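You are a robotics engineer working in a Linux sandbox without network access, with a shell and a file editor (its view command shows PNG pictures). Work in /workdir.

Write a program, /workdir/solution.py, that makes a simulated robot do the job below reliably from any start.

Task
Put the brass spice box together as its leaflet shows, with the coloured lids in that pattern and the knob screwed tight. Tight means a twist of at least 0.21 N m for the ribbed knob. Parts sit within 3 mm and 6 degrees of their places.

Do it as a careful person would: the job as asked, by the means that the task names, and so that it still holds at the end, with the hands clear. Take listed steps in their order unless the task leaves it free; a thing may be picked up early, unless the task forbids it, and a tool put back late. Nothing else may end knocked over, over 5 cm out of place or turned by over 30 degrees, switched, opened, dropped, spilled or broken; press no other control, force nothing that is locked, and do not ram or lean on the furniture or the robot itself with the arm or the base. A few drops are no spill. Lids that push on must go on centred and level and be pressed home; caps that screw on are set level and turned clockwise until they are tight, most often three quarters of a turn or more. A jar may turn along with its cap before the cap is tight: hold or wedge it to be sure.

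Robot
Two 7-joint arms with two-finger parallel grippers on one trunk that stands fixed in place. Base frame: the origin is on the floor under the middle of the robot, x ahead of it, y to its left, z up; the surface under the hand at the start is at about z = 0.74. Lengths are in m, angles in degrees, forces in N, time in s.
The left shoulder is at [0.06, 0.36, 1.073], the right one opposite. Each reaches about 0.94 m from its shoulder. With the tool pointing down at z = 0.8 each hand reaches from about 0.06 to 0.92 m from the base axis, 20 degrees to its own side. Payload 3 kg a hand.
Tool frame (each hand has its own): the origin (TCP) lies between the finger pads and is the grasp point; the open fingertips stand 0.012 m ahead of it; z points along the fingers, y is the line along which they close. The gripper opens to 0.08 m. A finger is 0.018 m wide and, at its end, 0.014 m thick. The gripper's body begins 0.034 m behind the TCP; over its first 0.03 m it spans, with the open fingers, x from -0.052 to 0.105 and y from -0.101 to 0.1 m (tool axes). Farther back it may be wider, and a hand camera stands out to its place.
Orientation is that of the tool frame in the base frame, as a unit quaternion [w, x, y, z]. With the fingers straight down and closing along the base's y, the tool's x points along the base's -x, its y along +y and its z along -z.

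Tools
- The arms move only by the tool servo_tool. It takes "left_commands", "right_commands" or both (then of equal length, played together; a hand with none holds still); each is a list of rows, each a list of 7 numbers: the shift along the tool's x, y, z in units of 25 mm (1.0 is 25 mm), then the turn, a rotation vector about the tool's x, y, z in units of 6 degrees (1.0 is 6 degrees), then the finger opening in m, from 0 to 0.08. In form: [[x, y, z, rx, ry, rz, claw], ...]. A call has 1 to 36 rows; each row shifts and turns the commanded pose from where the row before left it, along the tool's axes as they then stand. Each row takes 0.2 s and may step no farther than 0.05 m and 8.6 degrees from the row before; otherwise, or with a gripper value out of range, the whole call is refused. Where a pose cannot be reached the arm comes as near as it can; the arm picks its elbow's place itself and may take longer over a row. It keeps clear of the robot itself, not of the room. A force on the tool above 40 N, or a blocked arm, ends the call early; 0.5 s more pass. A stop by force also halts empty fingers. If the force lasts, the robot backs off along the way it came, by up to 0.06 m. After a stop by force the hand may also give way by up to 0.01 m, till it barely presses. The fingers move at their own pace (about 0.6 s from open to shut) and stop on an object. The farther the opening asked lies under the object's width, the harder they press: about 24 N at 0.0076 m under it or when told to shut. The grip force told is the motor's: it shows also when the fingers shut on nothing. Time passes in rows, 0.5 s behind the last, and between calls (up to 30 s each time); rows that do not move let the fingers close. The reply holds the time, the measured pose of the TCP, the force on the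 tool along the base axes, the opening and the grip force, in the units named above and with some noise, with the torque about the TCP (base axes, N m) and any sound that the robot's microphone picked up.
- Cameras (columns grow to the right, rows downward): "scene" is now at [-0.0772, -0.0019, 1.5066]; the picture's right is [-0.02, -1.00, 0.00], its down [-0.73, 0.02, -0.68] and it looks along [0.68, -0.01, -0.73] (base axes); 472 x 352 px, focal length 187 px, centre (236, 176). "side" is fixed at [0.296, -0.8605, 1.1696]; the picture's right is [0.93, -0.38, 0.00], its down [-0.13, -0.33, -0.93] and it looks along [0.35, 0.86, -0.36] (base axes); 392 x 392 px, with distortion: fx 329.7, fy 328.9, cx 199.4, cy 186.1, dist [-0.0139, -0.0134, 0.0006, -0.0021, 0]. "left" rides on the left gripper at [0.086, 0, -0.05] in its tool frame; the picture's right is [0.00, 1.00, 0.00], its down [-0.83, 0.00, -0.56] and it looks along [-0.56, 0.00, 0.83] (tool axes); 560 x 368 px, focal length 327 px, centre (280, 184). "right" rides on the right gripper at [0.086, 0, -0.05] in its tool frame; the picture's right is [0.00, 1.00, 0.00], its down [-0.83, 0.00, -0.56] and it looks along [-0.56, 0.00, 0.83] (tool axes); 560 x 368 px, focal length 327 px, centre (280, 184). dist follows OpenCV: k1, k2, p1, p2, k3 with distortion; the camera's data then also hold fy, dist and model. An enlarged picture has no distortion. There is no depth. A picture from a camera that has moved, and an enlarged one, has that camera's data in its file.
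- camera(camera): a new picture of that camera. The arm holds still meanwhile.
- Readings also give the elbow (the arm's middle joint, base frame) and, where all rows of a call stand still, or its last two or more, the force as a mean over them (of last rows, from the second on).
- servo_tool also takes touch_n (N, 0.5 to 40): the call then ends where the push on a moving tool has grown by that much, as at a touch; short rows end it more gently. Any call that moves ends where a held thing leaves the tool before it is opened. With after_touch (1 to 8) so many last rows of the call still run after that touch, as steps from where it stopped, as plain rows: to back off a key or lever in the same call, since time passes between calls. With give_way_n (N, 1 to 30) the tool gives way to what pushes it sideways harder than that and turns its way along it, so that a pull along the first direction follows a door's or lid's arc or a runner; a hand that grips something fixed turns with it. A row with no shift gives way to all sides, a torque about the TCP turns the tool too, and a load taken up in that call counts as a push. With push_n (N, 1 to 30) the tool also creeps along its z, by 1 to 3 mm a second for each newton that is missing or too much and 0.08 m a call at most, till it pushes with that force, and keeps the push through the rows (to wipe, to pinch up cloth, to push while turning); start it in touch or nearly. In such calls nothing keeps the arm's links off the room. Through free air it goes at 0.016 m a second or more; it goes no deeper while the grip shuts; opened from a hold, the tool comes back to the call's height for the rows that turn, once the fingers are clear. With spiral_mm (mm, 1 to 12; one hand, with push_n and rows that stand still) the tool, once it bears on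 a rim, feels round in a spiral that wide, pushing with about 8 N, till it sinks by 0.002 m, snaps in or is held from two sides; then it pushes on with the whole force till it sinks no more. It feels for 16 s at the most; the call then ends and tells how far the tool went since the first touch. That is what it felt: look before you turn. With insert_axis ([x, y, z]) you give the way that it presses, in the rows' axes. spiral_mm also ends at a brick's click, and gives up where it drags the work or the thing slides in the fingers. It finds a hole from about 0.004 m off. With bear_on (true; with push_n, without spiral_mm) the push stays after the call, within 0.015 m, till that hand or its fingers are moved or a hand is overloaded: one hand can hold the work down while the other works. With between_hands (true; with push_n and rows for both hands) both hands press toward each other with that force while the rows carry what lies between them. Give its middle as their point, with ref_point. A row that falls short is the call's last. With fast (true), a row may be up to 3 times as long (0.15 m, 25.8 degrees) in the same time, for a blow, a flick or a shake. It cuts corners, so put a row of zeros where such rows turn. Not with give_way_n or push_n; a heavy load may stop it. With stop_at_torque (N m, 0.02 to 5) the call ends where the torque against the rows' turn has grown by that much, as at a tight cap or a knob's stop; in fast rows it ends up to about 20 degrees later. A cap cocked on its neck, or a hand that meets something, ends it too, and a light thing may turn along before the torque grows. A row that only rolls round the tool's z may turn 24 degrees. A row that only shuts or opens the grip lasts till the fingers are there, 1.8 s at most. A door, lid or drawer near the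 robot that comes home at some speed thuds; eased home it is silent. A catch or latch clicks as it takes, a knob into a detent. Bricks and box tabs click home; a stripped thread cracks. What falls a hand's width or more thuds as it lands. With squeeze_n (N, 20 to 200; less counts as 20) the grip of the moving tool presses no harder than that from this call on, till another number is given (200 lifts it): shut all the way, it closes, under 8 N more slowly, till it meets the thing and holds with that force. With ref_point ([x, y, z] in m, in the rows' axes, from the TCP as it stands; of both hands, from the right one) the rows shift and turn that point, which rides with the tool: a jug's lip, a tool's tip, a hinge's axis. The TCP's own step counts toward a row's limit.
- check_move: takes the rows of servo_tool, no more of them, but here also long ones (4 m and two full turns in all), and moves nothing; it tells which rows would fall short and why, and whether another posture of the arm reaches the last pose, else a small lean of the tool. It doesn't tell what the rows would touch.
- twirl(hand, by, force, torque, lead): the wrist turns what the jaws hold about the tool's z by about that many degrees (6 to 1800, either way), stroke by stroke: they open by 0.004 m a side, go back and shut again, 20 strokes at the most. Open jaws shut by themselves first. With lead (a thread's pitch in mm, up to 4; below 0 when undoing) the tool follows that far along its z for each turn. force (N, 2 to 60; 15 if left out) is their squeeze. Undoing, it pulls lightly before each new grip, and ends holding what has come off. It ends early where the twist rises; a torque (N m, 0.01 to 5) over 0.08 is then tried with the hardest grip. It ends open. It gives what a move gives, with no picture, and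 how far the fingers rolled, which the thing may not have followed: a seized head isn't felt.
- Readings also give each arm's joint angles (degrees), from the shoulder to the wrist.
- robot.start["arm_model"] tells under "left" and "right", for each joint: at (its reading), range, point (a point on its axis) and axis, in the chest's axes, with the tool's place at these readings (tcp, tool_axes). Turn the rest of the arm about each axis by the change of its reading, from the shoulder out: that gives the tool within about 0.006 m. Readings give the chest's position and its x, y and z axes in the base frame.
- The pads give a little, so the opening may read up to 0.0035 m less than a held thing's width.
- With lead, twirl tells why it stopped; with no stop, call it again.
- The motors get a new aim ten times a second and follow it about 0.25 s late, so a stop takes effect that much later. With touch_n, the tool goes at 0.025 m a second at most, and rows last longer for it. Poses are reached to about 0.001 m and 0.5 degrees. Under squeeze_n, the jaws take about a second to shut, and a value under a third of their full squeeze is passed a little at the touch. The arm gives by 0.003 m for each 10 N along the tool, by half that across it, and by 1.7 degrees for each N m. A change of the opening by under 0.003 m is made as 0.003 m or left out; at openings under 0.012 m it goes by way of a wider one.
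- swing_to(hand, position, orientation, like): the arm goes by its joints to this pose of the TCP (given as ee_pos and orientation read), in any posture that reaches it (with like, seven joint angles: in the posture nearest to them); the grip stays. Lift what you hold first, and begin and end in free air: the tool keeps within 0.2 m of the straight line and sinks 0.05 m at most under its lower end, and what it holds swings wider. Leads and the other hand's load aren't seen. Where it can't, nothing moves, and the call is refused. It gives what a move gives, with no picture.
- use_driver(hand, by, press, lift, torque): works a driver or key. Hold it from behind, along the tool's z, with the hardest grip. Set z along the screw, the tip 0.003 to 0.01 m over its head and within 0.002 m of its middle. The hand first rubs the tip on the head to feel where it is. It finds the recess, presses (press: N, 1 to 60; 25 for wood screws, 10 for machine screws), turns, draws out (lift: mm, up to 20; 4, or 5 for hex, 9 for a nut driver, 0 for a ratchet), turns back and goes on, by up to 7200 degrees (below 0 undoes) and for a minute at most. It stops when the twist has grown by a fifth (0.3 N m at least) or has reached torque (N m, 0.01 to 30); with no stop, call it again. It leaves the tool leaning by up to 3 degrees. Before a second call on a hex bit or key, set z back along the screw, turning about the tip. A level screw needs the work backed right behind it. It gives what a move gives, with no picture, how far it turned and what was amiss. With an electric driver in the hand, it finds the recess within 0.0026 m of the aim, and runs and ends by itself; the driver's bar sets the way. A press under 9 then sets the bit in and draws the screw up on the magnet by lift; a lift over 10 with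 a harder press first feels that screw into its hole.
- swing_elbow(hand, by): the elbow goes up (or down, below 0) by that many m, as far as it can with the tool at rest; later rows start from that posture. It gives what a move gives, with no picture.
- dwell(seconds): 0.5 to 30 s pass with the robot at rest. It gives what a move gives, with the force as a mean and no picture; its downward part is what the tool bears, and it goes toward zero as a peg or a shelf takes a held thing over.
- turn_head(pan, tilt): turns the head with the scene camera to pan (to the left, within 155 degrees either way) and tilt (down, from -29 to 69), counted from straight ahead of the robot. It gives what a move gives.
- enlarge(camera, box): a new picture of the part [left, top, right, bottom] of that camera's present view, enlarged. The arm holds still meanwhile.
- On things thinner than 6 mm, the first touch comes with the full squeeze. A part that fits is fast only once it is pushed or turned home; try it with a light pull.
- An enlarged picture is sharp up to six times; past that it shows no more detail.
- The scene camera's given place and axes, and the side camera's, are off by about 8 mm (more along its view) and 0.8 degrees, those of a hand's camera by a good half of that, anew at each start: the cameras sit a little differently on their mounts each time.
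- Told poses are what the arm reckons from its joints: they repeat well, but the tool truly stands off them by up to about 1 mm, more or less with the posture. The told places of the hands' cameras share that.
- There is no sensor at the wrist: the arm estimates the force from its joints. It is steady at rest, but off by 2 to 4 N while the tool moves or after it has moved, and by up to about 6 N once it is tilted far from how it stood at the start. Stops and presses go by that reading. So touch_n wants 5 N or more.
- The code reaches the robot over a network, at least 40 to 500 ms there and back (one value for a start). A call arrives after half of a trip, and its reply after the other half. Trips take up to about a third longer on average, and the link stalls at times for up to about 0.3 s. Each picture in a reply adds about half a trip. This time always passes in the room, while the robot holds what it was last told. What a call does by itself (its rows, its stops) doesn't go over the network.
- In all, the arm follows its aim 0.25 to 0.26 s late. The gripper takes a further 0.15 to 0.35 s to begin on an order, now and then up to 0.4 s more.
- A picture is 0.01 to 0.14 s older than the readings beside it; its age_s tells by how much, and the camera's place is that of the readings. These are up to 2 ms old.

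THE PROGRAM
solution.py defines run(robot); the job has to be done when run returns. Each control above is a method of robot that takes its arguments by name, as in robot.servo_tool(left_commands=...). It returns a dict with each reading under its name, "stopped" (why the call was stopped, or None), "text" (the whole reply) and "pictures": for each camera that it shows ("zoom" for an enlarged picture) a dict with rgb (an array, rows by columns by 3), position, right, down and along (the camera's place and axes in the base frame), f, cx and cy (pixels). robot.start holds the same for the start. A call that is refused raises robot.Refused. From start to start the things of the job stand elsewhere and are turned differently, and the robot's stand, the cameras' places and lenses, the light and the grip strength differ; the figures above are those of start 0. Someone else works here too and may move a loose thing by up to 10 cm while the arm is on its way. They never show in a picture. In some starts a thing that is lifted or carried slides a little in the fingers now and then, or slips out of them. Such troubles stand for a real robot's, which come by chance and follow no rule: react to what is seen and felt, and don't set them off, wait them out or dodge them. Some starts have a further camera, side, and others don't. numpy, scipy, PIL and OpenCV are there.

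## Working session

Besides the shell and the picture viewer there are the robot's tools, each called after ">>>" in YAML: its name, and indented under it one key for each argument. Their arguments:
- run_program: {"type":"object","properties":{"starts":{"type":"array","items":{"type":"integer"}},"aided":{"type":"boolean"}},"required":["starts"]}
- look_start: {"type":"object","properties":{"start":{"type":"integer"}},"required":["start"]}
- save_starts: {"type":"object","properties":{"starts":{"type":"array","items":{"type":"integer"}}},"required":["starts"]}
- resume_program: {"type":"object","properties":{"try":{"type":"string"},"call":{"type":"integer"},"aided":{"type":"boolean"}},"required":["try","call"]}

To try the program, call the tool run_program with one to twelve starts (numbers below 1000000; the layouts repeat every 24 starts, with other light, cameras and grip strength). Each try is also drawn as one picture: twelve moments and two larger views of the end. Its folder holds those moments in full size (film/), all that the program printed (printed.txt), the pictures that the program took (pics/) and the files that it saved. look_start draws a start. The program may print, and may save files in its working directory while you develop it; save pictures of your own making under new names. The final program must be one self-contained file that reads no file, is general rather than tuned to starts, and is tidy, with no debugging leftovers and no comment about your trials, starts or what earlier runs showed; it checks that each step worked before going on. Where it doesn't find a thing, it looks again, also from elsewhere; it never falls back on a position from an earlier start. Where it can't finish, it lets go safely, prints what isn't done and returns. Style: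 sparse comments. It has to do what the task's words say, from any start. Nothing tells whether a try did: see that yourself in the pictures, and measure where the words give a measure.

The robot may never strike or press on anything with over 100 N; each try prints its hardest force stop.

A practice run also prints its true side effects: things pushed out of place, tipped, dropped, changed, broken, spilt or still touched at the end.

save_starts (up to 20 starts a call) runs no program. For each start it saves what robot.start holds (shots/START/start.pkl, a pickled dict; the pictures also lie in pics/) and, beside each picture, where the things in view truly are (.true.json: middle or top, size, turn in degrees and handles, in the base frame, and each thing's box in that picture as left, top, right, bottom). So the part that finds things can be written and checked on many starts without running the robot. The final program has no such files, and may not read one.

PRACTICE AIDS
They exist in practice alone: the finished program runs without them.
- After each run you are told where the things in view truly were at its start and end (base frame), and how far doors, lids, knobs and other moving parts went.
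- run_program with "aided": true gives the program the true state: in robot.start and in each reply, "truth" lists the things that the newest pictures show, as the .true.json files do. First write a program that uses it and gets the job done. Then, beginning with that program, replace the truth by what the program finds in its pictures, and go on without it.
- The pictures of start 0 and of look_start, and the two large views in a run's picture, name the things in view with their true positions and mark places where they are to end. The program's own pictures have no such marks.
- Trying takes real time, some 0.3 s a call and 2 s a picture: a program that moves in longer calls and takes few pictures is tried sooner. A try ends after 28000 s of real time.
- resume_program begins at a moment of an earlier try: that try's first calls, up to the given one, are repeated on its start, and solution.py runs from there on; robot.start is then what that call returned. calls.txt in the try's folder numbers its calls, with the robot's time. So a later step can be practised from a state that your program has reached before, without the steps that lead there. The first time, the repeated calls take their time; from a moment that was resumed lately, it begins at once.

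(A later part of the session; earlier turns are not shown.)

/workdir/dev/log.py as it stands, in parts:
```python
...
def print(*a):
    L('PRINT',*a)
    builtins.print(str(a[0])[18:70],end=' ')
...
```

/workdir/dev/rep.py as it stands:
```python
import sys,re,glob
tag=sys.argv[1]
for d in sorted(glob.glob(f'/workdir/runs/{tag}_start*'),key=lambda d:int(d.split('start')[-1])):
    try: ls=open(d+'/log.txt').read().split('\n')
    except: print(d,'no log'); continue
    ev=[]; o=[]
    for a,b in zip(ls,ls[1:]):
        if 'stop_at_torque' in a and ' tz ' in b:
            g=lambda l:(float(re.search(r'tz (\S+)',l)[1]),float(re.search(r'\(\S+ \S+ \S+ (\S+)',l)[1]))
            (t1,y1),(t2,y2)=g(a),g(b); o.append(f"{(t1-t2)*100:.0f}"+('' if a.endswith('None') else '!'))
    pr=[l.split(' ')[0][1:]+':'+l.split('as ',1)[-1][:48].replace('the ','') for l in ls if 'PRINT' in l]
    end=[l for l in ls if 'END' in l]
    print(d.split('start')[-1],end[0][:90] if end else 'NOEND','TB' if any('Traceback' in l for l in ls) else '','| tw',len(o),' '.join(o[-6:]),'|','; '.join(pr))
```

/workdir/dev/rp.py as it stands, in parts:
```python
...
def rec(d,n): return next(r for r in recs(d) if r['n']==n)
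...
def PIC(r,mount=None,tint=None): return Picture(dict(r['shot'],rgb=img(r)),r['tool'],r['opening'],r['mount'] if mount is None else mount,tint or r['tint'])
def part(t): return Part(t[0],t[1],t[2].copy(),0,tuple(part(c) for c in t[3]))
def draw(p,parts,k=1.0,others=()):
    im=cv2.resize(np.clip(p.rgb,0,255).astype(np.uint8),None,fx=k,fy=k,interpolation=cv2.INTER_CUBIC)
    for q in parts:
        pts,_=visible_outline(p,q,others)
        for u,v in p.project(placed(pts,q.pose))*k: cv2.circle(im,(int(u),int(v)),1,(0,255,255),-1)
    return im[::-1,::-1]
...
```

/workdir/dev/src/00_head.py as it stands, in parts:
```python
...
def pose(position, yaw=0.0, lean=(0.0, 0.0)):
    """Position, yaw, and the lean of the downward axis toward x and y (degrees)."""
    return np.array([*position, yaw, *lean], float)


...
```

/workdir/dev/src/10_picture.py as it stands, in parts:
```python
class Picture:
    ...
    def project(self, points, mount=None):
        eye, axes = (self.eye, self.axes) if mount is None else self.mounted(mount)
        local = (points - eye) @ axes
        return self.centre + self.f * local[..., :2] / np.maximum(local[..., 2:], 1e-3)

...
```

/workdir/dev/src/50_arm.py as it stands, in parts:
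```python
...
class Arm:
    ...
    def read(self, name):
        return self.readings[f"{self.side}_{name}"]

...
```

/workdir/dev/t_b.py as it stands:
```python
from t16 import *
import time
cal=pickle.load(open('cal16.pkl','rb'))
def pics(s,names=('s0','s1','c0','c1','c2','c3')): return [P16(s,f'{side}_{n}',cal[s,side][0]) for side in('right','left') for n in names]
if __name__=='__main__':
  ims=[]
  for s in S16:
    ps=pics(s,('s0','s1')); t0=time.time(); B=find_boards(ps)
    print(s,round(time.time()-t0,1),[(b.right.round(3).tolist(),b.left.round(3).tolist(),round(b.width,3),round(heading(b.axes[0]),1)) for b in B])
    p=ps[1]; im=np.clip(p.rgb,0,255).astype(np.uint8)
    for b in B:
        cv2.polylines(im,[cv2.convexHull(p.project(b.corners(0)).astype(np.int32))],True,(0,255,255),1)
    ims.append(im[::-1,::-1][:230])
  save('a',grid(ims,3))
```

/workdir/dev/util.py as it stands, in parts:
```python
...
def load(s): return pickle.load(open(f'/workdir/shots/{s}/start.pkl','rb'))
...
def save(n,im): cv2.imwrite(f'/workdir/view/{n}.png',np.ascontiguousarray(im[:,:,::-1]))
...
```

```bash
cd /workdir; ls runs/019_start5 runs/019_start5/film; python dev/rep.py 019; tail -40 runs/019_start5/log.txt | cut -c1-200
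```

```text
runs/019_start5:
calls.txt
film
film.png
log.txt
pics
printed.txt
rec.pkl
solution.py

runs/019_start5/film:
00_0s.png
01_37s.png
02_68s.png
03_110s.png
04_138s.png
05_195s.png
06_241s.png
07_339s.png
08_419s.png
09_575s.png
10_674s.png
11_772s.png
0 [712 785s] END todo ['red lid', 'green lid', 'blue lid', 'cover', 'orange washer', 'knob']  | tw 0  | 322:no red lid can be taken.; 358:no red lid can be taken.; 379:no red lid can be taken.; 412:no red lid can be taken.; 433:no red lid can be taken.; 466:no red lid can be taken.; 487:no red lid can be taken.; 520:no red lid can be taken.; 552:no red lid can be taken.; 584:no red lid can be taken.; 616:no red lid can be taken.; 648:no red lid can be taken.; 680:no red lid can be taken.; 712:no red lid can be taken.
2 [767 869s] END todo ['cover', 'orange washer', 'knob'] tight False cpu 57  | tw 0  | 38:views of tin do not agree.; 128:cup slipped out of fingers.; 371:blue lid is not where it was seen.; 473:green lid slipped out of fingers.; 556:cover is not where it was seen.; 587:cover is not where it was seen.; 611:no cover is to be seen.; 633:no cover is to be seen.; 655:no cover is to be seen.; 677:no cover is to be seen.; 699:no cover is to be seen.; 721:no cover is to be seen.; 743:no cover is to be seen.; 765:no cover is to be seen.
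5 [590 772s] END todo [] tight True cpu 40  | tw 15 -7 6 -1 4! 15! 4! | 
6 [535 664s] END todo ['cup', 'white lid', 'red lid', 'green lid', 'blue lid', 'red lid', 'g  | tw 0  | 38:views of tin do not agree.; 140:cup is not where it was seen.; 200:cup slipped out of fingers.; 231:cup is not where it was seen.; 333:no cup can be taken.; 357:no cup can be taken.; 379:no cup can be taken.; 401:no cup can be taken.; 423:no cup can be taken.; 445:no cup can be taken.; 467:no cup is to be seen.; 489:no cup can be taken.; 511:no cup can be taken.; 533:no cup can be taken.
9 [768 965s] END todo ['cover', 'orange washer', 'knob'] tight False cpu 58  | tw 0  | 38:views of tin do not agree.; 140:cup is not where it was seen.; 513:cover is not where it was seen.; 544:cover is not where it was seen.; 568:no cover is to be seen.; 590:no cover is to be seen.; 612:no cover is to be seen.; 634:no cover is to be seen.; 656:no cover is to be seen.; 678:no cover is to be seen.; 700:no cover is to be seen.; 722:no cover is to be seen.; 744:no cover is to be seen.; 766:no cover is to be seen.
10 [756 1062s] END todo ['cover', 'orange washer', 'knob'] tight False cpu 52  | tw 0  | 456:cover is not where it was seen.; 488:cover is not where it was seen.; 512:no cover is to be seen.; 534:no cover is to be seen.; 556:no cover is to be seen.; 578:no cover is to be seen.; 600:no cover is to be seen.; 622:no cover is to be seen.; 644:no cover is to be seen.; 666:no cover is to be seen.; 688:no cover is to be seen.; 710:no cover is to be seen.; 732:no cover is to be seen.; 754:no cover is to be seen.
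16 [656 857s] END todo ['green lid', 'blue lid', 'cover', 'orange washer', 'knob'] tight Fals  | tw 0  | 144:cup slipped out of fingers.; 387:no green lid is to be seen.; 412:no green lid is to be seen.; 434:no green lid is to be seen.; 456:no green lid is to be seen.; 478:no green lid is to be seen.; 500:no green lid is to be seen.; 522:no green lid is to be seen.; 544:no green lid is to be seen.; 566:no green lid is to be seen.; 588:no green lid is to be seen.; 610:no green lid is to be seen.; 632:no green lid is to be seen.; 654:no green lid is to be seen.
21 [620 840s] END todo ['red lid', 'green lid', 'blue lid', 'cover', 'orange washer', 'knob']  | tw 0  | 253:red lid is not where it was seen.; 352:no red lid is to be seen.; 376:no red lid is to be seen.; 398:no red lid is to be seen.; 420:no red lid is to be seen.; 442:no red lid is to be seen.; 464:no red lid is to be seen.; 486:no red lid is to be seen.; 508:no red lid is to be seen.; 530:no red lid is to be seen.; 552:no red lid is to be seen.; 574:no red lid is to be seen.; 596:no red lid is to be seen.; 618:no red lid is to be seen.
[546 691s]     l {'squeeze_n': 30} (0.5803 0.0077 0.8435 11.9 0.2 0.0) F [0.4, 2.8, 0.8] tz -0.08 op 0.0293 | None
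[547 694s]     l {'stop_at_torque': 0.42} (0.5807 0.0080 0.8430 -168.7 0.2 0.0) F [-2.2, 4.0, -0.2] tz -0.02 op 0.0293 | None
[548 695s]     l {} (0.5805 0.0069 0.8435 -168.2 0.2 0.0) F [-2.2, 0.5, 0.0] tz 0.05 op 0.0464 | None
[549 698s]     l {} (0.5801 0.0074 0.8431 12.2 0.2 -0.3) F [-1.2, 0.0, 0.2] tz -0.12 op 0.0464 | None
[550 699s]     l {} (0.5800 0.0075 0.8438 11.5 0.2 0.3) F [-1.0, -0.1, -0.2] tz -0.1 op 0.0464 | None
[551 700s]     l {} (0.5807 0.0078 0.8441 12.0 -0.4 0.2) F [-1.3, 0.2, -0.7] tz -0.11 op 0.0464 | None
[552 701s]     l {} (0.5806 0.0068 0.8442 12.0 0.1 -0.3) F [-1.3, -0.4, -0.4] tz -0.09 op 0.0464 | None
[553 702s]     l {'squeeze_n': 30} (0.5803 0.0081 0.8434 12.2 0.1 -0.2) F [-1.8, 2.4, -0.7] tz -0.08 op 0.0293 | None
[554 708s]     l {'stop_at_torque': 0.42} (0.5802 0.0082 0.8429 -168.1 -0.0 -0.0) F [-1.0, 3.4, 0.8] tz -0.07 op 0.0293 | None
[555 710s]     l {} (0.5802 0.0070 0.8437 -167.8 0.1 -0.1) F [-0.5, 0.0, 0.6] tz -0.13 op 0.0464 | None
[556 712s]     l {} (0.5807 0.0068 0.8433 12.1 0.0 -0.3) F [-0.3, -0.2, -0.4] tz -0.09 op 0.0464 | None
[557 714s]     l {} (0.5801 0.0076 0.8437 11.9 0.1 0.1) F [-0.3, 0.6, 0.3] tz -0.05 op 0.0464 | None
[558 715s]     l {'squeeze_n': 30} (0.5797 0.0078 0.8438 11.9 0.2 0.3) F [0.8, 0.4, 0.3] tz -0.05 op 0.0293 | None
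[559 720s]     l {'stop_at_torque': 0.42} (0.5803 0.0081 0.8433 -168.0 0.2 -0.1) F [0.4, -1.2, 0.4] tz -0.15 op 0.0293 | None
[560 722s]     l {} (0.5800 0.0081 0.8434 -168.0 0.2 -0.1) F [-0.6, -1.0, 0.2] tz -0.14 op 0.0464 | None
[561 724s]     l {} (0.5801 0.0074 0.8433 11.8 0.3 0.3) F [-1.2, -0.1, 0.2] tz -0.08 op 0.0464 | None
[562 726s]     l {} (0.5799 0.0078 0.8436 11.7 -0.2 -0.3) F [-1.9, -0.1, 0.5] tz -0.06 op 0.0464 | None
[563 726s]     l {} (0.5806 0.0077 0.8449 12.2 -0.2 0.3) F [-2.0, 0.3, 0.5] tz -0.02 op 0.0464 | None
[564 727s]     l {} (0.5802 0.0070 0.8439 12.2 0.4 -0.2) F [-1.2, 0.7, 1.3] tz 0.02 op 0.0464 | None
[565 729s]     l {'squeeze_n': 30} (0.5800 0.0079 0.8430 11.9 0.0 -0.1) F [-1.0, 3.4, 1.1] tz -0.07 op 0.0293 | None
[566 732s]     l {'stop_at_torque': 0.42} (0.5799 0.0078 0.8433 -18.8 0.1 -0.1) F [-0.3, 1.2, 1.1] tz -0.16 op 0.0289 | stopped in row 6 (left hand): the torque grew by the amount asked; the commanded
[567 733s]     l {} (0.5797 0.0078 0.8435 -18.8 0.1 -0.1) F [-0.4, -0.5, 0.9] tz -0.2 op 0.0456 | None
[568 734s]     l {} (0.5796 0.0080 0.8438 12.2 0.1 -0.2) F [-1.8, 0.3, -0.3] tz -0.2 op 0.0456 | None
[569 735s]     l {} (0.5806 0.0072 0.8437 11.9 0.1 -0.2) F [-1.8, 0.7, -0.4] tz -0.16 op 0.0456 | None
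[570 736s]     l {} (0.5804 0.0074 0.8439 11.9 0.1 0.4) F [-1.6, 0.3, -0.9] tz -0.22 op 0.0456 | None
[571 738s]     l {'squeeze_n': 30} (0.5799 0.0075 0.8441 12.1 0.2 0.3) F [0.2, -1.4, -0.9] tz -0.25 op 0.0289 | None
[572 739s]     l {'stop_at_torque': 0.42} (0.5800 0.0076 0.8440 9.1 0.2 0.1) F [-2.2, 0.4, 1.0] tz 0.08 op 0.0289 | stopped in row 3 (left hand): the torque grew by the amount asked; the commanded pos
[573 741s]     l {} (0.5808 0.0075 0.8442 9.1 0.2 0.1) F [-0.8, -0.3, 1.1] tz -0.07 op 0.046 | None
[574 742s]     l {} (0.5806 0.0076 0.8445 12.2 0.2 0.1) F [-1.0, -0.2, 0.8] tz -0.04 op 0.046 | None
[575 743s]     l {} (0.5803 0.0078 0.8435 12.2 0.2 0.1) F [-1.1, 0.0, 1.1] tz -0.03 op 0.046 | None
[576 744s]     l {} (0.5799 0.0069 0.8436 11.7 -0.4 0.1) F [-1.1, 0.2, 1.2] tz 0.01 op 0.046 | None
[577 745s]     l {} (0.5800 0.0077 0.8445 11.7 0.3 -0.3) F [-0.7, -0.1, 0.7] tz -0.1 op 0.046 | None
[578 747s]     l {'squeeze_n': 30} (0.5808 0.0081 0.8447 11.7 0.3 -0.3) F [-1.1, 1.2, 1.7] tz 0.01 op 0.0285 | None
[579 754s]     l {'stop_at_torque': 0.42} (0.5798 0.0074 0.8448 -144.7 -0.2 -0.2) F [-0.3, -1.1, 1.2] tz -0.17 op 0.0289 | stopped in row 21 (left hand): the torque grew by the amount asked; the comma
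[580 756s]     l {} (0.5805 0.0074 0.8447 -144.3 -0.2 -0.2) F [-0.9, -0.9, 0.4] tz -0.21 op 0.046 | None
[581 758s]     l {} (0.5802 0.0076 0.8448 12.0 -0.2 0.1) F [-0.7, -0.1, -0.8] tz 0.08 op 0.046 | None
[582 759s]     l {} (0.5803 0.0073 0.8442 11.8 0.1 -0.2) F [-0.6, -0.8, -0.2] tz 0.08 op 0.046 | None
[584 761s]   locate tin (0.5805 0.0076 0.7400 -82.6 0.0 0.0) moved [ 0.2 -0.3] score 0.45 like 0.09 T[err 0.5 -0.4 dz 0.0 tilt 0]
[584 761s]   locate knob (0.5816 0.0075 0.8190 0.0 0.0 0.0) moved [1.4 0.2] score 0.74 like 0.81 
[590 772s] END todo [] tight True cpu 40
```

View /workdir/start0/pics/000_scene.png

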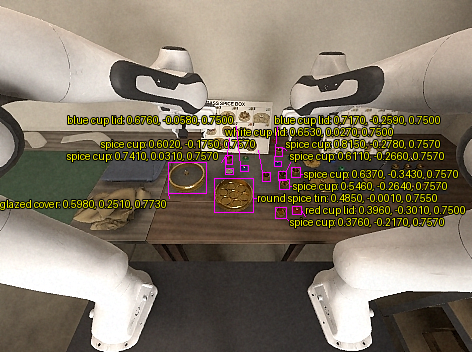

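```bash
cd /workdir/dev; cat t_pl2.py | head -60; ls ../shots | tr '\n' ' '; python - <<'E'
import json,glob,numpy as np
for s in range(24):
    T={}
    for f in glob.glob(f'/workdir/shots/{s}/pics/*.true.json'):
        j=json.load(open(f)); j=j if isinstance(j,list) else j.get('things',j)
        for t in j: T[(t['name'],tuple(np.round(t['centre'][:2],3)))]=t
    o=[]
    for (n,c),t in T.items():
        d=min(np.hypot(c[0]-.06,c[1]-y) for y in(.36,-.36))
        if d>0.8: o.append(f"{n.replace('spice ','').replace('cup ','')}({c[0]:.3f},{c[1]:.3f}) {d:.3f}")
    print(s,len(T),'; '.join(o))
E
```

```text
from t_b import *
exec(''.join(open(f).read() for f in sorted(glob.glob('src/*.py'))))
import t16; t16.Picture=Picture
for s in (0,10):
    ps=pics(s,('s0','s1')); b=Bench(); b.read_leaflet(ps); b.find_tin(ps); b.take_stock(ps)
    rd={'left_opening':0.08,'right_opening':0.08}; arms=[Arm(None,x,rd) for x in('right','left')]; pl=Planner(b,arms); R=arms[0]
    q=max(b.loose,key=lambda q:q.xy[0]); print(q,q.xy,[(x.right,x.left) for x in b.boards]); b.loose=[q]
    for op,aside in ((0.0275,0),(0.02,0),(0.02+0.03,0.015),(0.02+0.03,-0.015)):
      for sl in (0.003,-0.003,-0.008):
        P=[shifted(g:=grasp_pose(q,y,t),tool_axes(g)[:,1]*aside) for t in range(-70,-20,3) for y in range(-230,230,3)]
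        P=[p for p in P if R.slack(p)>sl and -215<R.roll(p)<115]
        r=clearance(hand_points(op),P,b.things(q),b.boards); i=r.argmax(); print(op,aside,sl,P[i].round(3),round(r[i]*1000,1),round(R.slack(P[i])*1000),round(R.roll(P[i])))
0 1 10 11 12 13 14 15 16 17 18 19 2 20 21 22 23 3 4 5 6 7 8 9 0 16 red lid(0.942,-0.275) 0.886
1 16 cup(0.862,-0.303) 0.804
2 16 
3 16 red lid(0.873,-0.319) 0.814
4 16 white lid(0.799,-0.046) 0.803; red lid(0.878,-0.240) 0.827
5 16 white lid(0.909,-0.257) 0.855
6 16 cup(0.924,-0.261) 0.870
7 16 cup(0.912,-0.291) 0.855
8 16 cup(0.873,-0.205) 0.828; blue lid(0.805,0.054) 0.805
9 16 cup(0.838,-0.077) 0.828
10 16 green lid(0.929,-0.253) 0.876
11 16 cup(0.863,-0.201) 0.819; red lid(0.877,-0.267) 0.822
12 16 
13 16 red lid(0.861,-0.347) 0.801; blue lid(0.813,-0.016) 0.828
14 16 green lid(0.868,-0.336) 0.808; red lid(0.907,-0.234) 0.856
15 16 blue lid(0.812,0.017) 0.827
16 16 green lid(0.898,-0.172) 0.859
17 16 cup(0.816,0.047) 0.818; blue lid(0.825,-0.061) 0.821; green lid(0.903,-0.274) 0.847
18 16 blue lid(0.885,-0.327) 0.826
19 16 cup(0.935,-0.271) 0.880
20 16 cup(0.927,-0.226) 0.877; red lid(0.859,-0.289) 0.802
21 16 green lid(0.900,-0.399) 0.841
22 16 red lid(0.854,-0.248) 0.802
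23 16 blue lid(0.873,-0.336) 0.813
```

```bash
cd /workdir/dev; python - <<'E'
import glob,re,numpy as np
rows=[]
for d in sorted(glob.glob('/workdir/runs/01[89]_start*')):
    ls=open(d+'/log.txt').read().split('\n')
    for i,l in enumerate(ls):
        if '] IN ' in l:
            for m in ls[i+1:i+4]:
                if 'locate' in m:
                    mv=np.array(re.search(r'moved \[(.*?)\]',m)[1].split(),float)
                    if np.hypot(*mv)>1.5: print(d[-8:],l[:110],'\n     ',m[:150]); 
                    break
E
```

```text
8_start1 [398 576s] IN green lid (0.4356 0.0136 0.7978 90.9 0.6 1.0) off [-0.  -0.  -1.8] room 7.4 
      [401 580s]   locate green lid (0.4361 0.0132 0.7720 -117.4 0.0 0.0) moved [ 0.4 -1.5] score 0.86 like 0.93 T[err 0.1 0.2 dz 0.0 tilt 0]
_start16 [384 545s] IN red lid (0.6065 0.1606 0.7959 89.6 -0.2 -0.1) off [0.3 0.2 0.6] room 5.8 
      [387 549s]   locate red lid (0.6066 0.1617 0.7720 -89.4 0.0 0.0) moved [1.4 1.8] score 0.65 like 0.96 T[err -0.4 3.7 dz 0.0 tilt 0]
9_start2 [428 524s] IN blue lid (0.6547 0.1304 0.7959 85.3 -0.2 -0.1) off [0.7 0.  1.8] room 5.8 
      [431 526s]   locate blue lid (0.6554 0.1321 0.7720 -90.2 0.0 0.0) moved [0.5 2.1] score 0.68 like 0.85 T[err 0.4 3.1 dz 0.0 tilt 0]
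9_start2 [545 656s] IN blue lid (0.5582 0.0732 0.7963 87.1 -0.2 0.3) off [ 0.1  0.3 -0.5] room 6.2 
      [548 659s]   locate blue lid (0.5587 0.0739 0.7720 -89.9 0.0 0.0) moved [-1.2 -1.5] score 0.69 like 0.81 T[err 0.7 1.9 dz 0.0 tilt 0]
9_start9 [380 523s] IN green lid (0.6655 0.1434 0.7958 85.7 -0.2 -0.0) off [0.3 0.1 0.1] room 5.7 
      [383 526s]   locate green lid (0.6659 0.1437 0.7720 -88.6 0.0 0.0) moved [0.9 1.3] score 0.89 like 0.91 T[err -0.1 -0.3 dz 0.0 tilt 0]
```

```bash
cd /workdir/dev; cat > t_a.py <<'E'
from rp import *
ims=[]
for d,n in (('019_start16',387),('019_start2',431),('019_start2',548)):
    r=rec(d,n); p=PIC(r); f=r['fits'][-1]; q=part(f[4]); c=p.project(q.pose[:3]+[0,0,.01])
    k=3; im=draw(p,[q],k,[part(o) for o in f[1]])[::-1,::-1]; u,v=(c*k).astype(int)
    ims.append(cv2.copyMakeBorder(im,200,200,200,200,0)[v:v+400,u:u+400][::-1,::-1])
save('a',np.hstack(ims))
E
grep -n "def save" -A4 util.py; python t_a.py
```

```text
21:def save(n,im): cv2.imwrite(f'/workdir/view/{n}.png',np.ascontiguousarray(im[:,:,::-1]))
22-def grid(ims,n):
23-    h=max(i.shape[0] for i in ims); w=max(i.shape[1] for i in ims)
24-    ims=[np.pad(i,((0,h-i.shape[0]),(0,w-i.shape[1]),(0,0))) for i in ims]
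25-    while len(ims)%n: ims.append(np.zeros_like(ims[0]))
```

View /workdir/view/a.png

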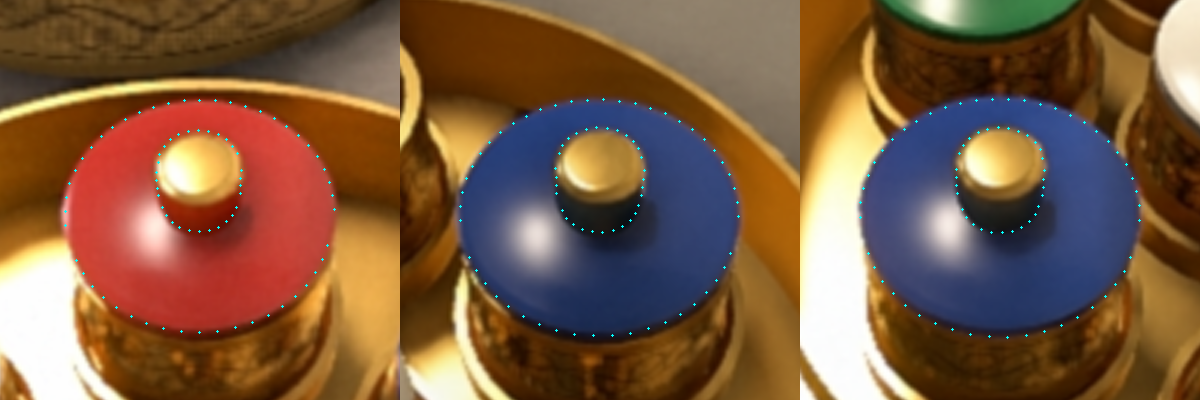

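```bash
cd /workdir; grep -E "CAL" runs/019_start16/log.txt runs/019_start2/log.txt | cut -c1-190; awk '/^\[37[0-9] |^\[38[0-7] /' runs/019_start16/log.txt | cut -c1-170;  awk '/^\[42[0-9] |^\[43[01] /' runs/019_start2/log.txt | cut -c1-170
```

```text
runs/019_start16/log.txt:[38 47s] CAL left [-2.9  2.4 -4. ] [ 0.22 -0.4  -0.42] (0.6068 0.1006 0.7400 -88.4 0.0 0.0) 0.57 T[err -0.2 0.6 dz 0.0 tilt 0]
runs/019_start16/log.txt:[52 77s] CAL right [-3.2  4.3 -3.1] [ 0.08  0.38 -0.39] (0.6068 0.1014 0.7400 -89.8 0.0 0.0) 0.67 T[err -0.2 1.4 dz 0.0 tilt 0]
runs/019_start2/log.txt:[73 86s] CAL left [-3.7 -2.  -7.9] [-0.08 -0.05  0.04] (0.6068 0.1001 0.7400 -90.0 0.0 0.0) 0.58 T[err -0.2 0.1 dz 0.0 tilt 0]
runs/019_start2/log.txt:[87 113s] CAL right [1.4 1.1 2.8] [ 0.01  0.42 -0.15] (0.6071 0.0999 0.7400 -90.1 0.0 0.0) 0.63 T[err 0.1 -0.1 dz 0.0 tilt 0]
[371 526s]   locate red lid (0.6743 -0.2396 0.7400 0.0 0.0 0.0) moved [-0.4 -0.1] score 0.68 like 0.89 T[err 0.3 2.4 dz 0.0 tilt 0]
[373 530s]     r {'touch_n': 7} (0.6741 -0.2395 0.7638 79.4 -0.2 -0.1) F [0.4, 0.0, 0.4] tz 0.1 op 0.0276 | None
[375 532s]   locate red lid (0.6738 -0.2398 0.7400 0.0 0.0 0.0) moved [-0.5 -0.2] score 0.93 like 0.81 T[err 0.8 2.2 dz 0.0 tilt 0]
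[375 532s]   held red lid d [ 0.6 -0.1 -0.9] [0.3 0.3] score 1.00 T[err 0.8 1.6 dz 0.9 tilt 0]
[379 537s]   held red lid d [0.  0.2 0.4] [ 0.3 -1.2] score 0.81 T[err -1.2 1.8 dz 1.3 tilt 0]
[379 537s]   locate tin (0.6058 0.1039 0.7400 -89.4 0.0 0.0) moved [-1.1 -0.4] score 0.47 like 0.60 T[err -1.2 3.9 dz 0.0 tilt 0]
[379 537s]   locate cup (0.6062 0.1603 0.7440 -89.4 0.0 0.0) moved [1.  0.5] score 0.67 like 0.35 T[err -0.8 3.3 dz 0.0 tilt 0]
[383 544s]     r {'touch_n': 7} (0.6067 0.1607 0.7966 89.8 -0.2 -0.2) F [-0.2, -0.4, 1.4] tz 0.15 op 0.0112 | stopped in row 7 (right hand): the force on the tool changed
[384 545s]     r {'touch_n': 10} (0.6068 0.1608 0.7965 89.8 -0.2 -0.2) F [-2.4, -2.4, 8.9] tz 0.16 op 0.0112 | None
[384 545s] IN red lid (0.6065 0.1606 0.7959 89.6 -0.2 -0.1) off [0.3 0.2 0.6] room 5.8
[387 549s]   locate red lid (0.6066 0.1617 0.7720 -89.4 0.0 0.0) moved [1.4 1.8] score 0.65 like 0.96 T[err -0.4 3.7 dz 0.0 tilt 0]
[387 549s] PRINT Looking again, as no green lid is to be seen.
[420 514s]     r {'touch_n': 7} (0.6555 0.1301 0.7981 85.5 -0.1 0.2) F [-1.0, -0.7, 0.4] tz -0.08 op 0.0117 | stopped in row 8 (right hand): the force on the tool changed
[421 515s]     r {'touch_n': 10} (0.6557 0.1302 0.7979 85.5 0.0 0.2) F [-3.5, -1.3, 8.3] tz -0.16 op 0.0117 | None
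[423 516s]   held blue lid d [0.3 0.7 0.1] [-1.  -0.6] score 0.77 T[err -0.1 0.4 dz 2.0 tilt 1]
[423 516s]   locate tin (0.6063 0.1022 0.7400 -90.2 0.0 0.0) moved [ 0.5 -0. ] score 0.36 like 0.22 T[err -0.7 2.2 dz 0.0 tilt 0]
[423 516s]   locate cup (0.6551 0.1302 0.7440 -90.2 0.0 0.0) moved [0.2 0.2] score 0.59 like 0.29 T[err 0.1 2.2 dz 0.0 tilt 0]
[427 522s]     r {'touch_n': 7} (0.6549 0.1301 0.7978 85.1 -0.2 0.0) F [-1.0, -0.3, -0.1] tz -0.11 op 0.0117 | stopped in row 7 (right hand): the force on the tool change
[428 524s]     r {'touch_n': 10} (0.6554 0.1304 0.7977 85.1 -0.2 0.0) F [-3.7, -2.6, 8.3] tz -0.09 op 0.0117 | None
[428 524s] IN blue lid (0.6547 0.1304 0.7959 85.3 -0.2 -0.1) off [0.7 0.  1.8] room 5.8
[431 526s]   locate blue lid (0.6554 0.1321 0.7720 -90.2 0.0 0.0) moved [0.5 2.1] score 0.68 like 0.85 T[err 0.4 3.1 dz 0.0 tilt 0]
[431 526s] PICK right red lid (0.7570 -0.1220 0.7400 0.0 0.0 0.0) n23 (0.7570 -0.1220 0.7640 42.4 0.0 0.0) room 12 
```

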